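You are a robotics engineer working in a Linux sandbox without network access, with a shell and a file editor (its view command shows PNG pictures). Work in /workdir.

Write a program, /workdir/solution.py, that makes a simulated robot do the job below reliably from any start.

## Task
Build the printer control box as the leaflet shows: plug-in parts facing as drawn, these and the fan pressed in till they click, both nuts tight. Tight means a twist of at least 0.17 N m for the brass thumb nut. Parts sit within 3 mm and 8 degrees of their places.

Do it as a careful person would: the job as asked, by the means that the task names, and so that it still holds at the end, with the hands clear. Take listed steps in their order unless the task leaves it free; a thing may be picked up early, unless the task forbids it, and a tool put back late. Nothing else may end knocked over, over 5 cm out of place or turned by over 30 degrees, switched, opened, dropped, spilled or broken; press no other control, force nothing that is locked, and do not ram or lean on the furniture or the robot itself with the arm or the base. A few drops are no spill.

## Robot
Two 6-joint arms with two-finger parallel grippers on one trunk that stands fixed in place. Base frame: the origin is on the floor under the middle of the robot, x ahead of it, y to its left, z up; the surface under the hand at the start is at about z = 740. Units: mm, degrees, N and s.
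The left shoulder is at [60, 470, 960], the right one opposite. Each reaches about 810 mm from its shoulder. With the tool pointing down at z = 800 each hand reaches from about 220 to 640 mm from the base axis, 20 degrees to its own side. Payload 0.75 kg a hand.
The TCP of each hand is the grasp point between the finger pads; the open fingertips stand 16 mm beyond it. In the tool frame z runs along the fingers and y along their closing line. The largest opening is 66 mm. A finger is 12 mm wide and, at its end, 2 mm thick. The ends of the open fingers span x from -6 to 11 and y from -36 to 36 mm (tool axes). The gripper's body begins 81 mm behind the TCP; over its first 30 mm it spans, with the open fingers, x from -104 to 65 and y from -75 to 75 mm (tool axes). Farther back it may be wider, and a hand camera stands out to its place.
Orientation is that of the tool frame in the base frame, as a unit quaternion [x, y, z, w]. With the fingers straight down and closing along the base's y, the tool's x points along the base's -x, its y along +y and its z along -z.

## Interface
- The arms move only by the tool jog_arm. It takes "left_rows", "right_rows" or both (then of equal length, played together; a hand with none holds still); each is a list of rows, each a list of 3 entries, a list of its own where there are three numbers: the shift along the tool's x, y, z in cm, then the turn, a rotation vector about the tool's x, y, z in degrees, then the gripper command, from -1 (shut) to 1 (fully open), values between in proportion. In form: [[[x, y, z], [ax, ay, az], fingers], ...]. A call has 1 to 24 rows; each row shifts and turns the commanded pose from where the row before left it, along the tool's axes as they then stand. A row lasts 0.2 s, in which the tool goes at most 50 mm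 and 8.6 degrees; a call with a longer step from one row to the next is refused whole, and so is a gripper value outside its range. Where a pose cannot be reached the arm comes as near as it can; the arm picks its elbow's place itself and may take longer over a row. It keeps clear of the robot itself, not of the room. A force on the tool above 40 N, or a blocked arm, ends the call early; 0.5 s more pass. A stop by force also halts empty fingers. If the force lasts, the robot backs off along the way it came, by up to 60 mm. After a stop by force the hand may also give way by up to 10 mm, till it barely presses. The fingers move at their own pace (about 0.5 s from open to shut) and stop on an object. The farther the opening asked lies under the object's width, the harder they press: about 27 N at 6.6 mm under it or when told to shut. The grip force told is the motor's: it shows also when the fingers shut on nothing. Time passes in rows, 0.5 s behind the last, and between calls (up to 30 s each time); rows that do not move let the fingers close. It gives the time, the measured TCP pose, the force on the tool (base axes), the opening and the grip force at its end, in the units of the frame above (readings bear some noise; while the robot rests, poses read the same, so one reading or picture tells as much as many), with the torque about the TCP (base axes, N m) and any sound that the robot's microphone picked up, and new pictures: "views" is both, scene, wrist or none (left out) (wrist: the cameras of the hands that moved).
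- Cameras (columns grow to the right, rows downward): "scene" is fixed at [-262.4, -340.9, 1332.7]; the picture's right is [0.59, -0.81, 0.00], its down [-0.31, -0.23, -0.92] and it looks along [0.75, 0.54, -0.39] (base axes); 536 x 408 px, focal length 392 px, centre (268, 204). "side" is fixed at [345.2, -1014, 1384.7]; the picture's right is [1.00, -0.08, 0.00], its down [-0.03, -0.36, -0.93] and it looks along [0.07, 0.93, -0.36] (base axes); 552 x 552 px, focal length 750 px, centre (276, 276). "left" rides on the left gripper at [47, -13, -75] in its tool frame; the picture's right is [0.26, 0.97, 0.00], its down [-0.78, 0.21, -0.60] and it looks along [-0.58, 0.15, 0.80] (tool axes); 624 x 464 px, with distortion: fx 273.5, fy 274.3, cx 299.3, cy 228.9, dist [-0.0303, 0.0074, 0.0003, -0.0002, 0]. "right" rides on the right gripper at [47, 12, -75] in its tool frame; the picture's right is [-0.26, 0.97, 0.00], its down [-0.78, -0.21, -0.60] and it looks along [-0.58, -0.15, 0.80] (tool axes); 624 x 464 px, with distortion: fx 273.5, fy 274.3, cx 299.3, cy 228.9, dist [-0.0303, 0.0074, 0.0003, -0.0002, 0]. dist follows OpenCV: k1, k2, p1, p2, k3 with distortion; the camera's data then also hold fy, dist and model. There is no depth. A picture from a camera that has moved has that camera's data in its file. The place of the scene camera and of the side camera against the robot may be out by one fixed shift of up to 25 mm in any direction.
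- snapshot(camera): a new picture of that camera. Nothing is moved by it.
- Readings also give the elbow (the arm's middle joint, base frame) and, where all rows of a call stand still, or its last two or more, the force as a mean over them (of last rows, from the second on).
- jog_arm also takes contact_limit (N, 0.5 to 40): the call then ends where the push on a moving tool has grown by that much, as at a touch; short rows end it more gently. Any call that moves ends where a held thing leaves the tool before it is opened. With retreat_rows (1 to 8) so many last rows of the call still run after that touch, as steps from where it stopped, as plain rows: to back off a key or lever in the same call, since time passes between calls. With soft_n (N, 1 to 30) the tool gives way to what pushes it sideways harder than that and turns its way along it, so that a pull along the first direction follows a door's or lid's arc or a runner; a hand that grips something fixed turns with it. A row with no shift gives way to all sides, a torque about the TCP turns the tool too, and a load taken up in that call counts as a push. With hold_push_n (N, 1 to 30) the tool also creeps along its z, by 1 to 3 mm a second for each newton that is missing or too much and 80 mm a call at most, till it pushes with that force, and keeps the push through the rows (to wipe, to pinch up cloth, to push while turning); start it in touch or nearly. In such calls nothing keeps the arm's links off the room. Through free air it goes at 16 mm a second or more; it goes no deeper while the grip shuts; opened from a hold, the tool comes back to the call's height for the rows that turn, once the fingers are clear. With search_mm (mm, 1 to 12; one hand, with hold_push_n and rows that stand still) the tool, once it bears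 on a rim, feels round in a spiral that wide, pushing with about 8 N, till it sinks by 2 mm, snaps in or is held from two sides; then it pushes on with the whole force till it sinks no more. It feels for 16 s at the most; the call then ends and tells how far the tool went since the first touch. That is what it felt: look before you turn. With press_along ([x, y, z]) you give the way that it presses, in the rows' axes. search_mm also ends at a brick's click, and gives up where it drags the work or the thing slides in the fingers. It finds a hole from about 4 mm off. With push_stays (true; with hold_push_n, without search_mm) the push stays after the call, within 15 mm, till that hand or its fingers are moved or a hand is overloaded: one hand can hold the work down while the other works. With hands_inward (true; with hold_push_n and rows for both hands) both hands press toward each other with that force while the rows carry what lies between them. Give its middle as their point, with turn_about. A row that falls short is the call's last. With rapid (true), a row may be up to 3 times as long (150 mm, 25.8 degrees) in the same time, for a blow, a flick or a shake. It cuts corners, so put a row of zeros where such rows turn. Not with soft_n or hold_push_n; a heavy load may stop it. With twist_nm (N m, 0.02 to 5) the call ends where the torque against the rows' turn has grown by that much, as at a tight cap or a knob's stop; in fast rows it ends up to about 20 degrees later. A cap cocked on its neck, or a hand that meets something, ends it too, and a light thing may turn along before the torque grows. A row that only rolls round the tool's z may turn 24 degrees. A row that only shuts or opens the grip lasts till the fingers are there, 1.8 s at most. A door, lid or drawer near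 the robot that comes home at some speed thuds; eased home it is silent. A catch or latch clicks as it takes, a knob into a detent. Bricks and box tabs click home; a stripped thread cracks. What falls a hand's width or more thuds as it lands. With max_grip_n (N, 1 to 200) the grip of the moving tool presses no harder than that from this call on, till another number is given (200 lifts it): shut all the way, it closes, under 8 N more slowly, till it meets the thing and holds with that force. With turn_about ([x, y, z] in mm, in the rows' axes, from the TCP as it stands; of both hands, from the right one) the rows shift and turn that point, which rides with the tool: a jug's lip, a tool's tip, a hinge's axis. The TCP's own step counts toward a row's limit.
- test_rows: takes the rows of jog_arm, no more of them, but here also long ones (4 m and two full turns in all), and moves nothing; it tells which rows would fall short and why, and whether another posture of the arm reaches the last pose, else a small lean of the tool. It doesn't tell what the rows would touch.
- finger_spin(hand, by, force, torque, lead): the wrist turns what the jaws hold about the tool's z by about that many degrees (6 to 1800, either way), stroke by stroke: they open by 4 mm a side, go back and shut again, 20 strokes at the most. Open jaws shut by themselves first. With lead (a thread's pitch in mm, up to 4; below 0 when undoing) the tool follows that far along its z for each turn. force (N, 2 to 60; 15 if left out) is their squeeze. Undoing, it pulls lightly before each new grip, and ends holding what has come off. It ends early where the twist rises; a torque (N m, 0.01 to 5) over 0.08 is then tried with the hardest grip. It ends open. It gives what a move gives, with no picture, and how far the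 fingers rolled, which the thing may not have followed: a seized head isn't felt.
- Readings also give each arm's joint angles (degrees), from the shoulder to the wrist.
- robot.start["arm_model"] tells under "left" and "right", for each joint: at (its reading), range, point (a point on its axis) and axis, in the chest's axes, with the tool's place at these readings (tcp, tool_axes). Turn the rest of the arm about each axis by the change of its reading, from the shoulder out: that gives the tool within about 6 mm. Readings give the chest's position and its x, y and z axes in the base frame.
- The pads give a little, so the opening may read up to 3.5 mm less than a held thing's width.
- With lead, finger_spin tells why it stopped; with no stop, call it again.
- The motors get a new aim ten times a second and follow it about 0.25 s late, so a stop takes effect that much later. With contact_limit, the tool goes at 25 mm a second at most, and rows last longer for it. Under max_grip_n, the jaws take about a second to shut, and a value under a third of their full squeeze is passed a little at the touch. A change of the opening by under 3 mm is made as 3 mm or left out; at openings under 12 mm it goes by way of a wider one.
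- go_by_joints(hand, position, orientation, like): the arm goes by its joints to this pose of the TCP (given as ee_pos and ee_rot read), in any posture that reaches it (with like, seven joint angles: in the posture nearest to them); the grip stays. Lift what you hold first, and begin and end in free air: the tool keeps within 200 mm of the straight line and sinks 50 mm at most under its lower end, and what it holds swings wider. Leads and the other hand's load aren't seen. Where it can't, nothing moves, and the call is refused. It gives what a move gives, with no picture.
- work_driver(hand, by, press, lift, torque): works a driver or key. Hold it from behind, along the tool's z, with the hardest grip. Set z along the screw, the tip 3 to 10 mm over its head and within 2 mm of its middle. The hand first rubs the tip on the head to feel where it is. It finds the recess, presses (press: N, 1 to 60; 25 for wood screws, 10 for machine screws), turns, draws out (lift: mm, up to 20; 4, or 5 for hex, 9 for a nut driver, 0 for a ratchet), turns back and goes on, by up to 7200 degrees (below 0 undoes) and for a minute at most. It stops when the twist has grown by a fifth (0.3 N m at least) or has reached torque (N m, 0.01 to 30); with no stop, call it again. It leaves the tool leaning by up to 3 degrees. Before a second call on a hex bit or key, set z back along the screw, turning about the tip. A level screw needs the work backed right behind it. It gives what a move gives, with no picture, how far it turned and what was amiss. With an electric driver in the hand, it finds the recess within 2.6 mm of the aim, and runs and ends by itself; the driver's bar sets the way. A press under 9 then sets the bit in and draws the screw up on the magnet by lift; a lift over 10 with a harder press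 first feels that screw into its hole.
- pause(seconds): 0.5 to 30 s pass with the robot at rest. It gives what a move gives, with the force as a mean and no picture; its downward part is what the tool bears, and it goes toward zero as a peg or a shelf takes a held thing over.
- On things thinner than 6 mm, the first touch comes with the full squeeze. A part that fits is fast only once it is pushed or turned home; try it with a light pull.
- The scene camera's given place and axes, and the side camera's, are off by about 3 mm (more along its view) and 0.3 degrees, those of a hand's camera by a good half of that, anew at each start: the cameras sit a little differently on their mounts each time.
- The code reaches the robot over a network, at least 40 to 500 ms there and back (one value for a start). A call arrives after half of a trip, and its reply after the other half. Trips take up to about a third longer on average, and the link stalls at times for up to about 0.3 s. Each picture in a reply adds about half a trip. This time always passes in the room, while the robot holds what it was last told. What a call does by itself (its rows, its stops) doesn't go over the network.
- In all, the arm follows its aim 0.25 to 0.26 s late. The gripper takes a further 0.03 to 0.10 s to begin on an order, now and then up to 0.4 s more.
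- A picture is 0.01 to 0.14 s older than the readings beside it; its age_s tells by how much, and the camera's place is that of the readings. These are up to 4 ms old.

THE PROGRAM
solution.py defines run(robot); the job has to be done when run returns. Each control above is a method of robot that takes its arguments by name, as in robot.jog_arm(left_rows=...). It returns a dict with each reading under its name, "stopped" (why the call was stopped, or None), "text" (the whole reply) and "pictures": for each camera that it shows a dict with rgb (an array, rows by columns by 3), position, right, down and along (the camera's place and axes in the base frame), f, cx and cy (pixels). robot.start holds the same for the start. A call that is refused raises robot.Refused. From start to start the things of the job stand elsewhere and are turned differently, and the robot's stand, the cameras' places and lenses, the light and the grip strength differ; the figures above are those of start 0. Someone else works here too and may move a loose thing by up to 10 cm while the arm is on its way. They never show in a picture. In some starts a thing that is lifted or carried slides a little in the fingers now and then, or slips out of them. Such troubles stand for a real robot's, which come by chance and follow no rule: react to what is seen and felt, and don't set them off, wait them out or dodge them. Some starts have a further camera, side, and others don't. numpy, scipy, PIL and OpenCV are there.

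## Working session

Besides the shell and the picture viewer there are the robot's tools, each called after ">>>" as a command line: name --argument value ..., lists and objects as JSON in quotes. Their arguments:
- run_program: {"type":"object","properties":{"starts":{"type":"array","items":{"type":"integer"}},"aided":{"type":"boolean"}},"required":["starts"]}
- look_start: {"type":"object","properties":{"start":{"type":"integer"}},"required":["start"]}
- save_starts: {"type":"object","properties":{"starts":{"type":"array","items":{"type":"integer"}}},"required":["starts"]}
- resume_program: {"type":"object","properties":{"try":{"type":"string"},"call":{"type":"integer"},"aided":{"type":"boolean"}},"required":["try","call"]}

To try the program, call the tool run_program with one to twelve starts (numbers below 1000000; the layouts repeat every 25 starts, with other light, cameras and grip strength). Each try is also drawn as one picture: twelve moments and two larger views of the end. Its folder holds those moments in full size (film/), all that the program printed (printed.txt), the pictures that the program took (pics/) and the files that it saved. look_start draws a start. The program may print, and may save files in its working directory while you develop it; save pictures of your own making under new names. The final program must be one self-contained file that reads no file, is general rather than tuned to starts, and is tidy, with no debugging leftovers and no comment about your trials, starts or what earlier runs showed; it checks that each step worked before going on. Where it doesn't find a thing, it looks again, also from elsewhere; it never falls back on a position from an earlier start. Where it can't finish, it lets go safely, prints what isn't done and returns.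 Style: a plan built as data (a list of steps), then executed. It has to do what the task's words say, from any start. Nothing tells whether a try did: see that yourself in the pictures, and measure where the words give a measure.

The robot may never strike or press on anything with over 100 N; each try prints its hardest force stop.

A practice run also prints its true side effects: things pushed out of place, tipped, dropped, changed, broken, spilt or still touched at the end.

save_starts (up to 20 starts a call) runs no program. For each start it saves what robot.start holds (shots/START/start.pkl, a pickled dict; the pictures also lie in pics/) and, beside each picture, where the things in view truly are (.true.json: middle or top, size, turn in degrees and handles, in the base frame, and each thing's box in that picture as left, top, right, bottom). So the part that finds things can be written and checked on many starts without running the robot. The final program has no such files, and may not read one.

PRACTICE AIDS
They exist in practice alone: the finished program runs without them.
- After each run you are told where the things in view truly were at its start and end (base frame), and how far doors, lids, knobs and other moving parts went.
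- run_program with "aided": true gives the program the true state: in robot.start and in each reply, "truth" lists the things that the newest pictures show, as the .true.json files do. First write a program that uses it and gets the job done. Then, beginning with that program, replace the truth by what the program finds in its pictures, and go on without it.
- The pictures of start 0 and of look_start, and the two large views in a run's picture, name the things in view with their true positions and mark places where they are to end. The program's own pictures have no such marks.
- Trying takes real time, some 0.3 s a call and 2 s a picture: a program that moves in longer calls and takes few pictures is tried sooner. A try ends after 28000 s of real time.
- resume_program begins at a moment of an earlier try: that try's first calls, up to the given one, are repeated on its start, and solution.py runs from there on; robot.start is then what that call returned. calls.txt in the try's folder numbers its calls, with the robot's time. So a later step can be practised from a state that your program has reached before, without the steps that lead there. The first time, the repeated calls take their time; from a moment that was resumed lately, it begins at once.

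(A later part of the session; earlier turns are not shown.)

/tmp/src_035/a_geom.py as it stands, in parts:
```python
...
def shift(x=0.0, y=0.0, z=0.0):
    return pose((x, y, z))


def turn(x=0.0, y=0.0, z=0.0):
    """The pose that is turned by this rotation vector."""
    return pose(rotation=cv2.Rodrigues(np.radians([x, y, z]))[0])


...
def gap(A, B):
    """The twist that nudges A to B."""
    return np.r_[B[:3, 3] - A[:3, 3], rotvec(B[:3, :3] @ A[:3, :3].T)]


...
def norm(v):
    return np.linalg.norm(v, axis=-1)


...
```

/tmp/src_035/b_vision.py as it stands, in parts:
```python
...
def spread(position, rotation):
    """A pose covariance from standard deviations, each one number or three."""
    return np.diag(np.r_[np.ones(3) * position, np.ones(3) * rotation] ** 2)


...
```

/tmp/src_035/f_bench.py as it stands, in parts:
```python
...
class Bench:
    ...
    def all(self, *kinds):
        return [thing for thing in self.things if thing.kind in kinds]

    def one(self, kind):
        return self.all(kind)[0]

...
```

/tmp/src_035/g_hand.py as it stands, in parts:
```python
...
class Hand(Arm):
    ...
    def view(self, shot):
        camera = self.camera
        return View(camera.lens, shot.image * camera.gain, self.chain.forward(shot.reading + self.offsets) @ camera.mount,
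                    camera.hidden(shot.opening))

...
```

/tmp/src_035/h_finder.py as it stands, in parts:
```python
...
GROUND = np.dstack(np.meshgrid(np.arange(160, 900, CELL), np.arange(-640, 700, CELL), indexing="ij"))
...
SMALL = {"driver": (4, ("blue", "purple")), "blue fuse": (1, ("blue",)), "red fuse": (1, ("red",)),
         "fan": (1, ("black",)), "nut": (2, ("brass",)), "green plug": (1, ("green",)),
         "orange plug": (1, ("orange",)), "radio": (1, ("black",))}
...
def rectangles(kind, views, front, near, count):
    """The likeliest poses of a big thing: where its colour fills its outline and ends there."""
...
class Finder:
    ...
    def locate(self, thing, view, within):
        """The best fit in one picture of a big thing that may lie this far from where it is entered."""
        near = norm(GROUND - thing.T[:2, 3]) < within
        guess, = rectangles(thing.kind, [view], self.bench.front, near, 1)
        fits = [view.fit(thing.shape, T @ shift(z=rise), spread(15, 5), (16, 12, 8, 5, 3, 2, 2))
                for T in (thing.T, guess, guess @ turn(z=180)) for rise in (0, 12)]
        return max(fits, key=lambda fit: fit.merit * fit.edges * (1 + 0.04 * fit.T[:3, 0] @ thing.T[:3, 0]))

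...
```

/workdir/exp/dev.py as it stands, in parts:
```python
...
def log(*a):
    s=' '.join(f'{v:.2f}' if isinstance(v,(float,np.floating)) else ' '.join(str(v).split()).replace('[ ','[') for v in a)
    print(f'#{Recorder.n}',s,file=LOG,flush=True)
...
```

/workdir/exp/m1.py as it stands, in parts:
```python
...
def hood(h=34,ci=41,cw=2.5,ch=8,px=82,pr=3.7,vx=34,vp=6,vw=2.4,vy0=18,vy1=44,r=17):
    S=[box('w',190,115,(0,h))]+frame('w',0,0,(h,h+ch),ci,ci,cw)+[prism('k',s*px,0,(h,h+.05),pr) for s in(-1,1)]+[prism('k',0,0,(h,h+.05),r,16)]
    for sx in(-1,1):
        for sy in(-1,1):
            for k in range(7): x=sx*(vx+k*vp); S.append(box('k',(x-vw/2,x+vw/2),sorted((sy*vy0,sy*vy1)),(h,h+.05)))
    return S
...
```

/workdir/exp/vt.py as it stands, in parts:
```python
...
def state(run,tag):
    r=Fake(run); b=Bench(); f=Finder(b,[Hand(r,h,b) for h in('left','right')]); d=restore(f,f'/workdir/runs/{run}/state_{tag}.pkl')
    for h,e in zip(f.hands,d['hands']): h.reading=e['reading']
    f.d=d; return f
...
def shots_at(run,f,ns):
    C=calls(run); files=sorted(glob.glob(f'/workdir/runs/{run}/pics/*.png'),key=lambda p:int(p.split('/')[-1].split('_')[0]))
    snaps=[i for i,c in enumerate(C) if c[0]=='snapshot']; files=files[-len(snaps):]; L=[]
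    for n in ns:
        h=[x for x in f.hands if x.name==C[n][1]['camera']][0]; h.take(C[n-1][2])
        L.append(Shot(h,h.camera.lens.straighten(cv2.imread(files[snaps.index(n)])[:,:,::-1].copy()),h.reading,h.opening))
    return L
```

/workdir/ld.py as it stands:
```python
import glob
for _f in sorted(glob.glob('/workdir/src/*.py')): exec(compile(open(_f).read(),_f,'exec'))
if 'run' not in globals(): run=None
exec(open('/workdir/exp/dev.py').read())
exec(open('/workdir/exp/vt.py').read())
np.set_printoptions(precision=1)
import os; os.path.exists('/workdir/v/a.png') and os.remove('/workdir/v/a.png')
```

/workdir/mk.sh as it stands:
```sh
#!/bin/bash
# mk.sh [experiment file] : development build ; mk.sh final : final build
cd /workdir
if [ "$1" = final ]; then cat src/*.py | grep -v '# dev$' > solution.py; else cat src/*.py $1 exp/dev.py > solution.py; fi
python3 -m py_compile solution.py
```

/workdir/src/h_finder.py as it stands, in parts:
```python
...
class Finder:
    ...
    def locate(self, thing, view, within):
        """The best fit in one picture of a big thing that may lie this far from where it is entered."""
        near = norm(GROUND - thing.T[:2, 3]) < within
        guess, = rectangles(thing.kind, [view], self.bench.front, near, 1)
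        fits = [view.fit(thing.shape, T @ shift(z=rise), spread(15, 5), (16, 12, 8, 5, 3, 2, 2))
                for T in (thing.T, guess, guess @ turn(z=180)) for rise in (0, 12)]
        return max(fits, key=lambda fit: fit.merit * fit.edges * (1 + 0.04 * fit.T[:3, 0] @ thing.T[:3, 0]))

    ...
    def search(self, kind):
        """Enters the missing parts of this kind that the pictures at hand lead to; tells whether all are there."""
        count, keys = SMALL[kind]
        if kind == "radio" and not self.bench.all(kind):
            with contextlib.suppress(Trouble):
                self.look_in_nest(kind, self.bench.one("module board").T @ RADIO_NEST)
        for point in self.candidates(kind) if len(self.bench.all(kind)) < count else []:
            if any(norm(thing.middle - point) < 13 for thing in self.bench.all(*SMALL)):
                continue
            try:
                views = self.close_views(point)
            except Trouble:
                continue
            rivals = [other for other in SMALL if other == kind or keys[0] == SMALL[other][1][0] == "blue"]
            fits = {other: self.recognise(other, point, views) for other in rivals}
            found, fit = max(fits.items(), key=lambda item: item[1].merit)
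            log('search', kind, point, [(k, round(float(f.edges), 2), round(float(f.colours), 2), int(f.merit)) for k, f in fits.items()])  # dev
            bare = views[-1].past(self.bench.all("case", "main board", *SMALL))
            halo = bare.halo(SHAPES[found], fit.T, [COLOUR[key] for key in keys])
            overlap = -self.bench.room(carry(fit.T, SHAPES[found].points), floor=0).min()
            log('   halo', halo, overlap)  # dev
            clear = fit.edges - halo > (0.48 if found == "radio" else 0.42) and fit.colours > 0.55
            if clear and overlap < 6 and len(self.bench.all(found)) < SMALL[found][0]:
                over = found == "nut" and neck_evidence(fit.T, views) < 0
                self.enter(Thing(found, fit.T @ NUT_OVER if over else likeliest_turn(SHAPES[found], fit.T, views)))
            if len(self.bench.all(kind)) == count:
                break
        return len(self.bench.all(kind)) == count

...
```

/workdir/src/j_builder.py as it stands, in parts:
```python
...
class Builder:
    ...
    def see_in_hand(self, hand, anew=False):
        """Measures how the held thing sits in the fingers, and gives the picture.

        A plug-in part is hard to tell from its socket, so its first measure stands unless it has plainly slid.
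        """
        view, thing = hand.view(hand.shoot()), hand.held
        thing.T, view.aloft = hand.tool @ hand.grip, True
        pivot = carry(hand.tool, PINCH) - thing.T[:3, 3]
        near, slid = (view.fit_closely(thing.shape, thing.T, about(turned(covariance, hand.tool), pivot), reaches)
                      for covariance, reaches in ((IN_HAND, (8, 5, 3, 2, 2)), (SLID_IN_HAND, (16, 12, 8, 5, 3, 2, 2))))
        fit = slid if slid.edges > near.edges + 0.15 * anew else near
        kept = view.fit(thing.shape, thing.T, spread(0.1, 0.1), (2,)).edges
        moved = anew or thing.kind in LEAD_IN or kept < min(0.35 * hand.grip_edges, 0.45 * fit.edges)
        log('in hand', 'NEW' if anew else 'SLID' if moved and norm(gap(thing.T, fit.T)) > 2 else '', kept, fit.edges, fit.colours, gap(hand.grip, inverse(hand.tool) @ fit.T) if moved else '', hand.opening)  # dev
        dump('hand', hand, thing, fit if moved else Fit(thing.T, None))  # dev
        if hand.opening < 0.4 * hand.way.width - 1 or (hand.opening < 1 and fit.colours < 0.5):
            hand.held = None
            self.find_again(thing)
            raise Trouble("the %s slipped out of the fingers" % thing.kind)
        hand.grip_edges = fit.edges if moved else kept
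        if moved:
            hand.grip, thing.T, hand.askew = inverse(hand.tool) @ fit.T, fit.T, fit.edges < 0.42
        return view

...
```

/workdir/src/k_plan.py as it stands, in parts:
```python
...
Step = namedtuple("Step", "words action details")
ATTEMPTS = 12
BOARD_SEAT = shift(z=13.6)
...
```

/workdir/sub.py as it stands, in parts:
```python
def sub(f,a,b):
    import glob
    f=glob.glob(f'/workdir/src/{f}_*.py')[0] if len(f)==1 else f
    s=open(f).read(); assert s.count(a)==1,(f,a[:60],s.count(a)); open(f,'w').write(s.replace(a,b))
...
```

```bash
cd /workdir; python3 - <<'E'
exec(open('/workdir/sub.py').read())
sub('j',"""        fit = slid if slid.edges > near.edges + 0.15 * anew else near
""","""        margin = 0.15 + norm(gap(near.T, slid.T)[3:]) / 100 if anew else 0
        fit = slid if slid.edges > near.edges + margin else near
""")
sub('h',"""        guess, = rectangles(thing.kind, [view], self.bench.front, near, 1)
        fits = [view.fit(thing.shape, T @ shift(z=rise), spread(15, 5), (16, 12, 8, 5, 3, 2, 2))
                for T in (thing.T, guess, guess @ turn(z=180)) for rise in (0, 12)]
""","""        guesses = [rectangles(thing.kind, [view], self.bench.front - overhang, near, 1)[0] for overhang in (0, 80)]
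        fits = [view.fit(thing.shape, T @ shift(z=rise), spread(15, 5), (16, 12, 8, 5, 3, 2, 2))
                for T in (thing.T, *np.unique(guesses, axis=0), *np.unique(guesses, axis=0) @ turn(z=180)) for rise in (0, 12)]
""")
sub('h',"""        guesses = [rectangles(thing.kind, [view], self.bench.front - overhang, near, 1)[0] for overhang in (0, 80)]
        fits = [view.fit(thing.shape, T @ shift(z=rise), spread(15, 5), (16, 12, 8, 5, 3, 2, 2))
                for T in (thing.T, *np.unique(guesses, axis=0), *np.unique(guesses, axis=0) @ turn(z=180)) for rise in (0, 12)]
""","""        guesses = np.unique([rectangles(thing.kind, [view], self.bench.front - overhang, near, 1)[0]
                             for overhang in (0, 80)], axis=0)
        fits = [view.fit(thing.shape, T @ shift(z=rise), spread(15, 5), (16, 12, 8, 5, 3, 2, 2))
                for T in (thing.T, *guesses, *guesses @ turn(z=180)) for rise in (0, 12)]
""")
sub('h',"""            if any(norm(thing.middle - point) < 13 for thing in self.bench.all(*SMALL)):""",
"""            if any(norm(thing.middle - point) < (13 if thing.seat is None else 7) for thing in self.bench.all(*SMALL)):""")
sub('k',"ATTEMPTS = 12","ATTEMPTS = 15")
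E
cat src/a_geom.py src/d_camera.py src/e_arm.py src/f_bench.py
```

```text
"""Builds the printer control box with two soft arms, steered by the hand cameras.

Lengths are in mm, angles in degrees, and poses are 4 x 4 matrices.
"""
import contextlib
import copy
import functools
import itertools
from collections import namedtuple

import cv2
import numpy as np
from scipy.spatial import ConvexHull
from scipy.spatial.transform import Rotation

# ---------------------------------------------------------------- geometry

UP = np.array([0.0, 0.0, 1.0])


def pose(position=(0, 0, 0), rotation=None):
    T = np.eye(4)
    T[:3, 3] = position
    if rotation is not None:
        T[:3, :3] = rotation
    return T


def shift(x=0.0, y=0.0, z=0.0):
    return pose((x, y, z))


def turn(x=0.0, y=0.0, z=0.0):
    """The pose that is turned by this rotation vector."""
    return pose(rotation=cv2.Rodrigues(np.radians([x, y, z]))[0])


def rotvec(T):
    return Rotation.from_matrix(T[:3, :3]).as_rotvec(degrees=True)


def inverse(T):
    return pose(-T[:3, :3].T @ T[:3, 3], T[:3, :3].T)


def carry(T, points):
    """Points given in the frame T, in the frame that T is given in."""
    return np.asarray(points, float) @ T[:3, :3].T + T[:3, 3]


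def nudge(T, twist):
    """T shifted by twist[:3] and turned about its own origin by twist[3:], in the outer axes."""
    return pose(T[:3, 3] + twist[:3], (turn(*twist[3:]) @ T)[:3, :3])


def gap(A, B):
    """The twist that nudges A to B."""
    return np.r_[B[:3, 3] - A[:3, 3], rotvec(B[:3, :3] @ A[:3, :3].T)]


def unit(v):
    return v / np.maximum(np.linalg.norm(v, axis=-1, keepdims=True), 1e-9)


def norm(v):
    return np.linalg.norm(v, axis=-1)


def angle(u, v):
    return np.degrees(np.arccos(np.clip(unit(u) @ unit(v), -1, 1)))


def heading(v):
    return np.degrees(np.arctan2(v[1], v[0]))


# ---------------------------------------------------------------- kinematics

ELBOW_OFFSET, UPPER_ARM, FOREARM, HAND = 59.55, 300.0, 300.0, 199.7
DOWN = turn(y=180)


class Chain:
    """One arm: waist, shoulder, elbow, forearm roll, wrist pitch, wrist roll."""

    def __init__(self, shoulder, sense):
        self.shoulder, self.sense = shoulder, sense

    def frames(self, q):
        """The frame of each joint, and last that of the tool."""
        s = self.sense
        links = [pose(self.shoulder) @ turn(z=s * q[0]), turn(y=q[1]),
                 shift(ELBOW_OFFSET, 0, UPPER_ARM) @ turn(y=q[2]),
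                 shift(z=FOREARM) @ turn(z=s * q[3]), turn(y=q[4]), turn(z=s * q[5]), shift(z=HAND)]
        return list(itertools.accumulate(links, np.matmul))

    def forward(self, q):
        return self.frames(q)[-1]

    def jacobian(self, q, point=(0, 0, 0)):
        """Shift (mm) of a point of the tool and turn (degrees) for one degree of each joint."""
        frames = self.frames(q)
        axes = np.array([F[:3, 1] if j in (1, 2, 4) else self.sense * F[:3, 2]
                         for j, F in enumerate(frames[:6])])
        levers = carry(frames[-1], point) - np.array([F[:3, 3] for F in frames[:6]])
        return np.c_[np.radians(np.cross(axes, levers)), axes].T

    def solve(self, T):
        """Joint angles for one pose or a stack of poses, elbow up and wrist bent down."""
        R = T[..., :3, :3]
        wrist = T[..., :3, 3] - HAND * R[..., 2] - self.shoulder
        upper, crook = np.hypot(ELBOW_OFFSET, UPPER_ARM), np.arctan2(ELBOW_OFFSET, UPPER_ARM)
        waist = np.arctan2(wrist[..., 1], wrist[..., 0])
        bend = np.arccos(np.clip((norm(wrist) ** 2 - upper ** 2 - FOREARM ** 2)
                                 / (2 * upper * FOREARM), -1, 1))
        lift = (np.arctan2(norm(wrist[..., :2]), wrist[..., 2])
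                - np.arctan2(FOREARM * np.sin(bend), upper + FOREARM * np.cos(bend)))
        cw, sw = np.cos(waist)[..., None], np.sin(waist)[..., None]
        cf, sf = np.cos(lift + bend)[..., None], np.sin(lift + bend)[..., None]
        outward = cw * R[..., 0, :] + sw * R[..., 1, :]
        x = cf * outward - sf * R[..., 2, :]
        y = cw * R[..., 1, :] - sw * R[..., 0, :]
        z = sf * outward + cf * R[..., 2, :]
        s = self.sense
        return np.degrees(np.stack([
            s * waist, lift - crook, bend + crook, s * np.arctan2(y[..., 2], x[..., 2]),
            np.arccos(np.clip(z[..., 2], -1, 1)), s * np.arctan2(z[..., 1], -z[..., 0])], axis=-1))


# ---------------------------------------------------------------- the hand cameras

FULL_OPENING = 66.0


class Camera:
    """A hand camera: where it sits on the tool, its white balance and what the fingers hide."""

    def __init__(self, picture, tool):
        self.lens = Lens(picture)
        self.told_mount = inverse(tool) @ self.told_pose(picture)
        self.mount = self.told_mount.copy()
        self.gain = np.ones(3)

    @staticmethod
    def told_pose(picture):
        u, _, v = np.linalg.svd(np.array([picture["right"], picture["down"], picture["along"]]).T)
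        return pose(picture["position"], u @ v)

    def finger_pixels(self, points, opening, side):
        return self.lens.project(carry(inverse(self.mount), (points + (0, opening / 2, 0)) * (1, side, 1)))

    def hidden(self, opening):
        mask = np.zeros((self.lens.height, self.lens.width), np.uint8)
        for side, hull in itertools.product((-1, 1), FINGER_HULLS):
            corners = np.round(self.finger_pixels(hull, opening, side)).astype(np.int32)
            cv2.fillConvexPoly(mask, cv2.convexHull(corners), 1)
        return widen(mask, 3)

    def calibrate(self, images, opening):
        """Finds the true mount from the outline of the dark fingers, which stand alike in all images."""
        lines = [np.linspace(a, b, count + 4)[2:-2] for a, b, count in FINGER_EDGES]
        points = np.concatenate(lines)
        ahead = np.concatenate([line + 0.1 * unit(line[1] - line[0]) for line in lines])
        mean = np.mean(images, axis=0) * self.gain
        silhouette = np.clip(mean[..., [0, 0, 0]], 75, 110)
        for reach in (16, 12, 8, 4, 2, 2):
            view = View(self.lens, silhouette if reach > 2 else mean, self.mount, None)
            rows, borders = [], []
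            for side in (-1, 1):
                pixels = self.finger_pixels(points, opening, side)
                normals = unit((self.finger_pixels(ahead, opening, side) - pixels)[:, ::-1] * (1, -1))
                inward = self.finger_pixels(np.array([[3.0, 4.0, -5.0]]), opening, side) - pixels
                normals *= -np.sign(np.sum(normals * inward, axis=1))[:, None]
                borders.append(view.sharp_borders(pixels, normals, reach))
                moved = [self.finger_pixels(points - step * (1, side, 1), opening, side) for step in np.eye(3)]
                rows.append(np.sum((moved - pixels) * normals, axis=2).T)
            J, (miss, strength) = np.concatenate(rows), np.concatenate(borders, axis=1)
            step = np.zeros(3)
            for round_ in range(5):
                weight = strength / (1 + ((miss - J @ step) * (1 + round_) / reach) ** 2)
                step = np.linalg.solve(J.T @ (J * weight[:, None]) + np.eye(3), J.T @ (weight * miss))
            self.mount[:3, 3] += step

    def balance(self, images):
        """Sets the white balance by the bench, which is the commonest colour in these images."""
        pixels = np.concatenate([image[~self.hidden(FULL_OPENING)][::7] for image in images]) + 1.0
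        tints = np.log(pixels[:, ::2] / pixels[:, 1:2])
        middle = np.log(BENCH_COLOUR[::2] / BENCH_COLOUR[1])
        for width in (0.25, 0.15, 0.1, 0.07, 0.05, 0.05, 0.05):
            bench = (norm(tints - middle) < width) & (pixels[:, 0] > 80)
            middle = tints[bench].mean(0)
        self.gain = BENCH_COLOUR / np.percentile(pixels[bench], 70, axis=0)


# ---------------------------------------------------------------- the arms

# How far a joint's command must lead it before it moves: for friction, for friction under load and for
# sag, the last two for each metre of the hand's lever about the joint.
FRICTION = np.array([0.15, 0.38, 0.05, 0.15, 0.22, 0.19])
LOAD_FRICTION = np.array([0, 1.6, 1.37, 0, 0, 0])
SAG = np.array([0, 2.93, 1.0, 4.0, 0, 0])
STIFFNESS = np.array([150, 220, 340, 80, 135, 11])  # N m for each radian
JOINTS = [0, 1, 3, 4, 5, 6]


class Arm:
    """One arm. `reading` and `command` are the motors' angles; poses going in and out are true ones."""

    def __init__(self, robot, name):
        self.robot, self.name = robot, name
        shoulder = np.add(robot.start["chest position"], robot.start["arm_model"][name]["point"][1])
        self.chain = Chain(np.round(shoulder), -1 if name == "left" else 1)
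        self.offsets = np.zeros(6)
        self.more_lead, self.more_slack = np.zeros(6), np.zeros(6)
        self.clicked = False
        self.take(robot.start)
        self.command, self.jaws = self.reading, self.opening

    def take(self, reply):
        """Takes the readings from a reply and tells whether the call ran to its end."""
        self.reply = reply
        self.clicked |= any(sound in reply["text"] for sound in ("snap", "click"))
        self.opening = reply[self.name + "_opening"]
        coarse = np.array(reply[self.name + "_joint angles"])[JOINTS]
        miss = reply[self.name + "_ee_pos"] - self.chain.forward(coarse)[:3, 3]
        self.reading = coarse + np.linalg.pinv(self.chain.jacobian(coarse)[:3]) @ miss
        if reply["stopped"]:
            self.command = self.reading
        return not reply["stopped"]

    @property
    def joints(self):
        return self.reading + self.offsets

    @property
    def push(self):
        return self.reply[self.name + "_wrist_force"][2]

    @property
    def tool(self):
        return self.chain.forward(self.joints)

    def send(self, command):
        """Gives the motors an absolute command near by, which is truer than rows are."""
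        goal = self.chain.forward(command)
        try:
            reply = self.robot.go_by_joints(hand=self.name, position=goal[:3, 3].tolist(),
                                            orientation=Rotation.from_matrix(goal[:3, :3]).as_quat().tolist(),
                                            like=self.reply[self.name + "_joint angles"])
        except self.robot.Refused:
            return self.play([command])
        self.command = command
        return self.take(reply)

    def play(self, commands, pace=8.0, **options):
        """Sends the motors through these angles in short rows that turn the tool by `pace` at most."""
        rows, here = [], self.chain.forward(self.command)
        for command in commands:
            change = command - self.command
            speeds = [self.chain.jacobian(q) @ change for q in np.linspace(self.command, command, 4)]
            count = int(max(max(norm(v[:3]) / 42, norm(v[3:]) / pace) for v in speeds)) + 1
            for q in np.linspace(self.command, command, count + 1)[1:]:
                step, here = inverse(here) @ self.chain.forward(q), self.chain.forward(q)
                rows.append([*np.round([step[:3, 3] / 10, rotvec(step)], 7).tolist(), min(2 * self.jaws / FULL_OPENING - 1, 1)])
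            self.command = command
        for first in range(0, len(rows), 24):
            if not self.take(self.robot.jog_arm(**{self.name + "_rows": rows[first:first + 24]}, **options)):
                return False
        return True

    def lead(self, q, change):
        """How far each command has to be ahead of its joint for the joint to make this change."""
        levers = -np.degrees(self.chain.jacobian(q, (0, 0, -110))[2]) / 1000
        slack = FRICTION + LOAD_FRICTION * np.abs(levers) + self.more_slack
        return np.clip(change / 0.05, -1, 1) * slack - SAG * levers + self.more_lead

    def follow(self, path):
        """Moves through these true joint angles; where a joint turns about, its slack is taken up first."""
        commands = [self.command]
        for before, q in zip([self.joints] + path, path):
            taut = before - self.offsets + self.lead(before, q - before)
            if np.abs(taut - commands[-1]).max() > 0.7:
                commands.append(taut)
            commands.append(q - self.offsets + self.lead(q, q - before))
        return self.play(commands[1:])

    def step(self, T, free=False):
        """Moves the tool a short way to T. A step through free air also shows how great the slack is."""
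        q = self.chain.solve(T)
        change, far = q - self.joints, norm(gap(self.tool, T)[:3]) > 5
        lead, lag = self.lead(q, change), self.command - self.reading
        if far and np.abs(lead - lag)[:3].max() > 0.6:
            self.send(self.command + 0.8 * (lead - lag))
        arrived = self.send(q - self.offsets + lead)
        if free and arrived and self.push < 8:
            shortfall = 0.25 * np.clip(q - self.joints, -0.4, 0.4) * (np.abs(change) > 0.1) * (np.abs(change) < 4)
            self.more_lead += shortfall
            self.more_slack += shortfall * np.sign(change)
        return arrived

    def press(self, T, force):
        """Presses down on what the fingertips bear on, plumb with T, each joint giving its due share."""
        here, below = (self.chain.solve(shift(z=self.tool[2, 3] - T[2, 3] - drop) @ T) for drop in (0, 1))
        torques = -force * np.degrees(self.chain.jacobian(here, FINGER_TIP)[2]) / 1000
        command = below - self.offsets + self.lead(here, 2 * (below - here)) + np.degrees(torques / STIFFNESS)
        return self.play(np.linspace(self.command, command, 4)[1:])

    def press_till_click(self, T, most, stray):
        """Presses harder and harder till a click is heard, the push reads `most`, or the hand strays this far aside."""
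        for force in range(6, 50, 3):
            miss = carry(self.tool, FINGER_TIP) - carry(T, FINGER_TIP)
            if self.clicked or self.push > most or norm(miss[:2]) > stray or miss[2] < -4 or not self.press(T, force):
                break
            log('   pressed', force, gap(T, self.tool)[:3], self.reply[self.name + '_wrist_force'], self.clicked)  # dev

    def roll(self, to, pace, **options):
        """Rolls the wrist to this angle about the tool's z; gives how far it went and whether it was stopped."""
        before = self.joints[5]
        ended = self.play([np.r_[self.command[:5], self.chain.sense * to - self.offsets[5]]], pace, **options)
        return abs(self.joints[5] - before), not ended

    def twist(self, torque):
        """Turns the fingertips slowly about their middle by up to 60 degrees; tells whether this torque ended it."""
        rows = {self.name + "_rows": [[[0, 0, 0], [0, 0, 2.5], -1]] * 24}
        self.take(self.robot.jog_arm(**rows, turn_about=[FINGER_TIP[0], 0, 0], twist_nm=torque))
        return "torque" in (self.reply["stopped"] or "")

    def relax(self):
        """Takes the strain off the joints without moving them."""
        self.send(self.reading + self.lead(self.joints, np.zeros(6)))

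    def set_jaws(self, opening):
        self.jaws = opening
        self.play([self.command])


# ---------------------------------------------------------------- what stands on the bench

BENCH = 740.0
FAR = 45.0
FLAT_TOPS = {"module board": 8, "hood board": 8, "case": 6, "main board": 0, "hood": 33}


class Trouble(Exception):
    """A step did not work this time."""


class NoWay(Trouble):
    """No grasp takes a thing where it is to go."""


class Thing:
    def __init__(self, kind, T, shape=None):
        self.kind, self.T, self.shape = kind, T, shape or SHAPES[kind]
        self.seat = None
        self.clicked = False

    @property
    def middle(self):
        return carry(self.T, self.shape.middle)

    def covers(self, points, margin=0):
        """Whether these points lie over or under the thing, which stands upright, or this near to it."""
        return (np.abs((points[..., :2] - self.T[:2, 3]) @ self.T[:2, :2]) < self.shape.half[:2] + margin).all(-1)


def obstacle(corners):
    return Thing("obstacle", pose(), Shape([("black", np.asarray(corners, float))], 20.0))


class Bench:
    """The things as they were last seen. A part that is built in has a seat: its pose in the case."""

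    def __init__(self):
        self.things = []
        self.obstacles = [obstacle(box("black", (-200, 165), 1400, (0, 850))[1])]
        self.front = 0.0
        self.tried, self.rested = [], []  # in this step: the tool poses of failed grips, and the poses set down in

    def all(self, *kinds):
        return [thing for thing in self.things if thing.kind in kinds]

    def one(self, kind):
        return self.all(kind)[0]

    def others(self, *without):
        return [thing for thing in self.things if thing not in without]

    def box(self):
        """The case and all that is built into it."""
        return [thing for thing in self.things if thing.seat is not None]

    def loose(self, *kinds):
        return [thing for thing in self.all(*kinds) if thing.seat is None]

    def built_in(self, kind, seat):
        """The thing of this kind that is on or over this seat, if there is one."""
        return next((thing for thing in self.box() if thing.kind == kind and norm(gap(thing.seat, seat)[:2]) < 1), None)

    def tries_at(self, points):
        """For each of the grips that came to nothing: whether it was at these points."""
        return [norm(carry(tool, FINGER_TIP) - points) < 25 for tool in self.tried]

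    def move_box(self, T):
        for thing in self.box():
            thing.T = T @ thing.seat

    def room(self, points, without=(), floor=BENCH):
        """How far each point is from the nearest thing, up to FAR."""
        room = np.minimum(points[:, 2] - floor, FAR)
        for thing in self.others(*without) + self.obstacles:
            room = np.minimum(room, thing.shape.distance((points - thing.T[:3, 3]) @ thing.T[:3, :3], FAR))
        return room

    def level(self, points):
        """The height of the uppermost flat top at each point."""
        levels = np.full(np.shape(points)[:-1], BENCH)
        for thing in self.all(*FLAT_TOPS):
            levels = np.maximum(levels, thing.covers(points) * (thing.T[2, 3] + FLAT_TOPS[thing.kind]))
        return levels

    def rise_to_rest(self, thing):
        """How far a thing has to be raised for it just to touch the flat top that it seems to lie on."""
        lowest = min(carry(thing.T, thing.shape.corners), key=lambda corner: corner[2])
        return min(self.level(np.array([lowest, thing.middle])) - lowest[2], key=abs)
```

```bash
cd /workdir; export OMP_NUM_THREADS=1; cat > /tmp/t6.py <<'E'
exec(open('/workdir/ld.py').read())
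np.set_printoptions(precision=1)
run='035_start16'; f=state(run,12); hood=f.bench.one('hood'); 
hood.T=[d for d in fits(run) if d['n']==1525][0]['T']
ref=[d for d in fits(run) if d['n']==1610][0]['T']
ns=[1529,1532,1535,1538]
for n,s in zip(ns,shots_at(run,f,ns)):
    t=time.time(); fit=f.locate(hood,s.hand.view(s),160); print(n,round(fit.edges,2),min(gap(ref,fit.T),gap(ref@turn(z=180),fit.T),key=norm),round(time.time()-t,1))
# every find_box / survey picture: the new search must agree with the old one
def old(self,thing,view,within):
    near = norm(GROUND - thing.T[:2, 3]) < within
    guess, = rectangles(thing.kind, [view], self.bench.front, near, 1)
    fs = [view.fit(thing.shape, T @ shift(z=rise), spread(15, 5), (16, 12, 8, 5, 3, 2, 2)) for T in (thing.T, guess, guess @ turn(z=180)) for rise in (0, 12)]
    return max(fs, key=lambda fit: fit.merit * fit.edges * (1 + 0.04 * fit.T[:3, 0] @ thing.T[:3, 0]))
for run in sorted(glob.glob('/workdir/runs/035_*')):
    run=run.split('/')[-1]; L=open(f'/workdir/runs/{run}/log.txt').read().split('\n')
    for k,l in enumerate([l for l in L if ' slid ' in l]):
        n=int(l.split()[0][1:]); f=state(run,2 if k==0 else 19); top=f.bench.one('case' if k==0 else 'hood'); s,=shots_at(run,f,[n]); v=s.hand.view(s)
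        a,b=old(f,top,v,160),f.locate(top,v,160); print(run,n,top.kind,round(a.edges,2),round(b.edges,2),norm(gap(a.T,b.T)).round(1),l.split('slid')[1])
E
python3 /tmp/t6.py
```

```text
1529 0.65 [-1.8  0.5  0.9 -0.1  2.2 -0.3] 0.4
1532 0.93 [-1.   0.4 -0.2  0.3  0.5  0.1] 0.4
1535 0.48 [-3.  21.4 -0.1 -1.7  0.7  1. ] 0.4
1538 0.84 [-0.1  0.4 -0.  -0.2  0.3  0.1] 0.4
035_start1 210 case 0.72 0.72 0.0  [4.7 -1.6 0. 0. 0. -0.8]
035_start1 1985 hood 0.66 0.66 0.0  [4.4 8. 0. 0. 0. 0.9]
035_start11 199 case 0.75 0.75 0.0  [-0.6 -2.1 0. 0. 0. -1.6]
035_start11 2027 hood 0.7 0.7 0.0  [0.1 3. 0. 0. 0. 0.6]
035_start13 265 case 0.8 0.8 0.0  [-2. -2.7 0. 0. 0. -1.9]
035_start13 291 hood 0.52 0.52 0.1  [-0.8 -2.9 0. 0. 0. -1.5]
035_start13 2095 hood 0.81 0.81 0.0  [2.2 4.1 0. 0. 0. 1.2]
035_start16 347 case 0.64 0.64 0.0  [3.2 -1.2 0. 0. 0. -1.4]
035_start16 2212 hood 0.53 0.53 0.0  [1.7 2.8 0. 0. 0. 0.6]
035_start18 289 case 0.65 0.65 0.0  [-2.8 -2.3 0. 0. 0. -1.3]
035_start20 222 case 0.58 0.58 0.0  [0.5 -2.5 0. 0. 0. -0.8]
035_start20 1784 hood 0.74 0.74 0.0  [0.2 2.9 0. 0. 0. 0.2]
035_start21 209 case 0.76 0.76 0.0  [2. -1.1 0. 0. 0. -0.8]
035_start21 2403 hood 0.72 0.72 0.0  [2.5 4. 0. 0. 0. 0.6]
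035_start3 211 case 0.59 0.59 0.0  [-1.7 0.7 0. 0. 0. -0.5]
035_start3 2117 hood 0.65 0.65 0.0  [1.4 0.4 0. 0. 0. 0.7]
035_start5 219 case 0.6 0.6 0.0  [1.9 1.1 0. 0. 0. -0.4]
035_start5 1817 hood 0.64 0.64 0.0  [-0.8 2.9 0. 0. 0. 0.5]
035_start8 202 case 0.68 0.68 0.0  [1.1 -0.8 0. 0. 0. -0.8]
035_start8 1941 hood 0.64 0.64 0.0  [2.8 1.9 0. 0. 0. 1. ]
```

```bash
cd /workdir; ./mk.sh final; python3 exp/unused.py; wc solution.py; grep -nE "log\(|dump\(|open\(|true_gap|truth|traceback|# dev" solution.py; awk 'length>135' solution.py | wc -l; sed -n '/^# -.*pictures/,/^# -.*the hand cameras/p' solution.py | head -0; grep -n "^# ---" solution.py
```

```text
unused ['_', 'run']
undefined {'error'}
long [(1604, 136), (1698, 133), (1970, 132)] 2274
  2273  14351 117798 solution.py
153:        r, g, b = np.log(rgb + 20.0).T
643:        tints = np.log(pixels[:, ::2] / pixels[:, 1:2])
644:        middle = np.log(BENCH_COLOUR[::2] / BENCH_COLOUR[1])
1
16:# ---------------------------------------------------------------- geometry
77:# ---------------------------------------------------------------- kinematics
130:# ---------------------------------------------------------------- pictures and shapes
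471:# ---------------------------------------------------------------- the things of the job
586:# ---------------------------------------------------------------- the hand cameras
651:# ---------------------------------------------------------------- the arms
792:# ---------------------------------------------------------------- what stands on the bench
883:# ---------------------------------------------------------------- moving and looking with one hand
1017:# ---------------------------------------------------------------- finding the things
1488:# ---------------------------------------------------------------- choosing grasps
1729:# ---------------------------------------------------------------- handling the things
2223:# ---------------------------------------------------------------- the plan
```

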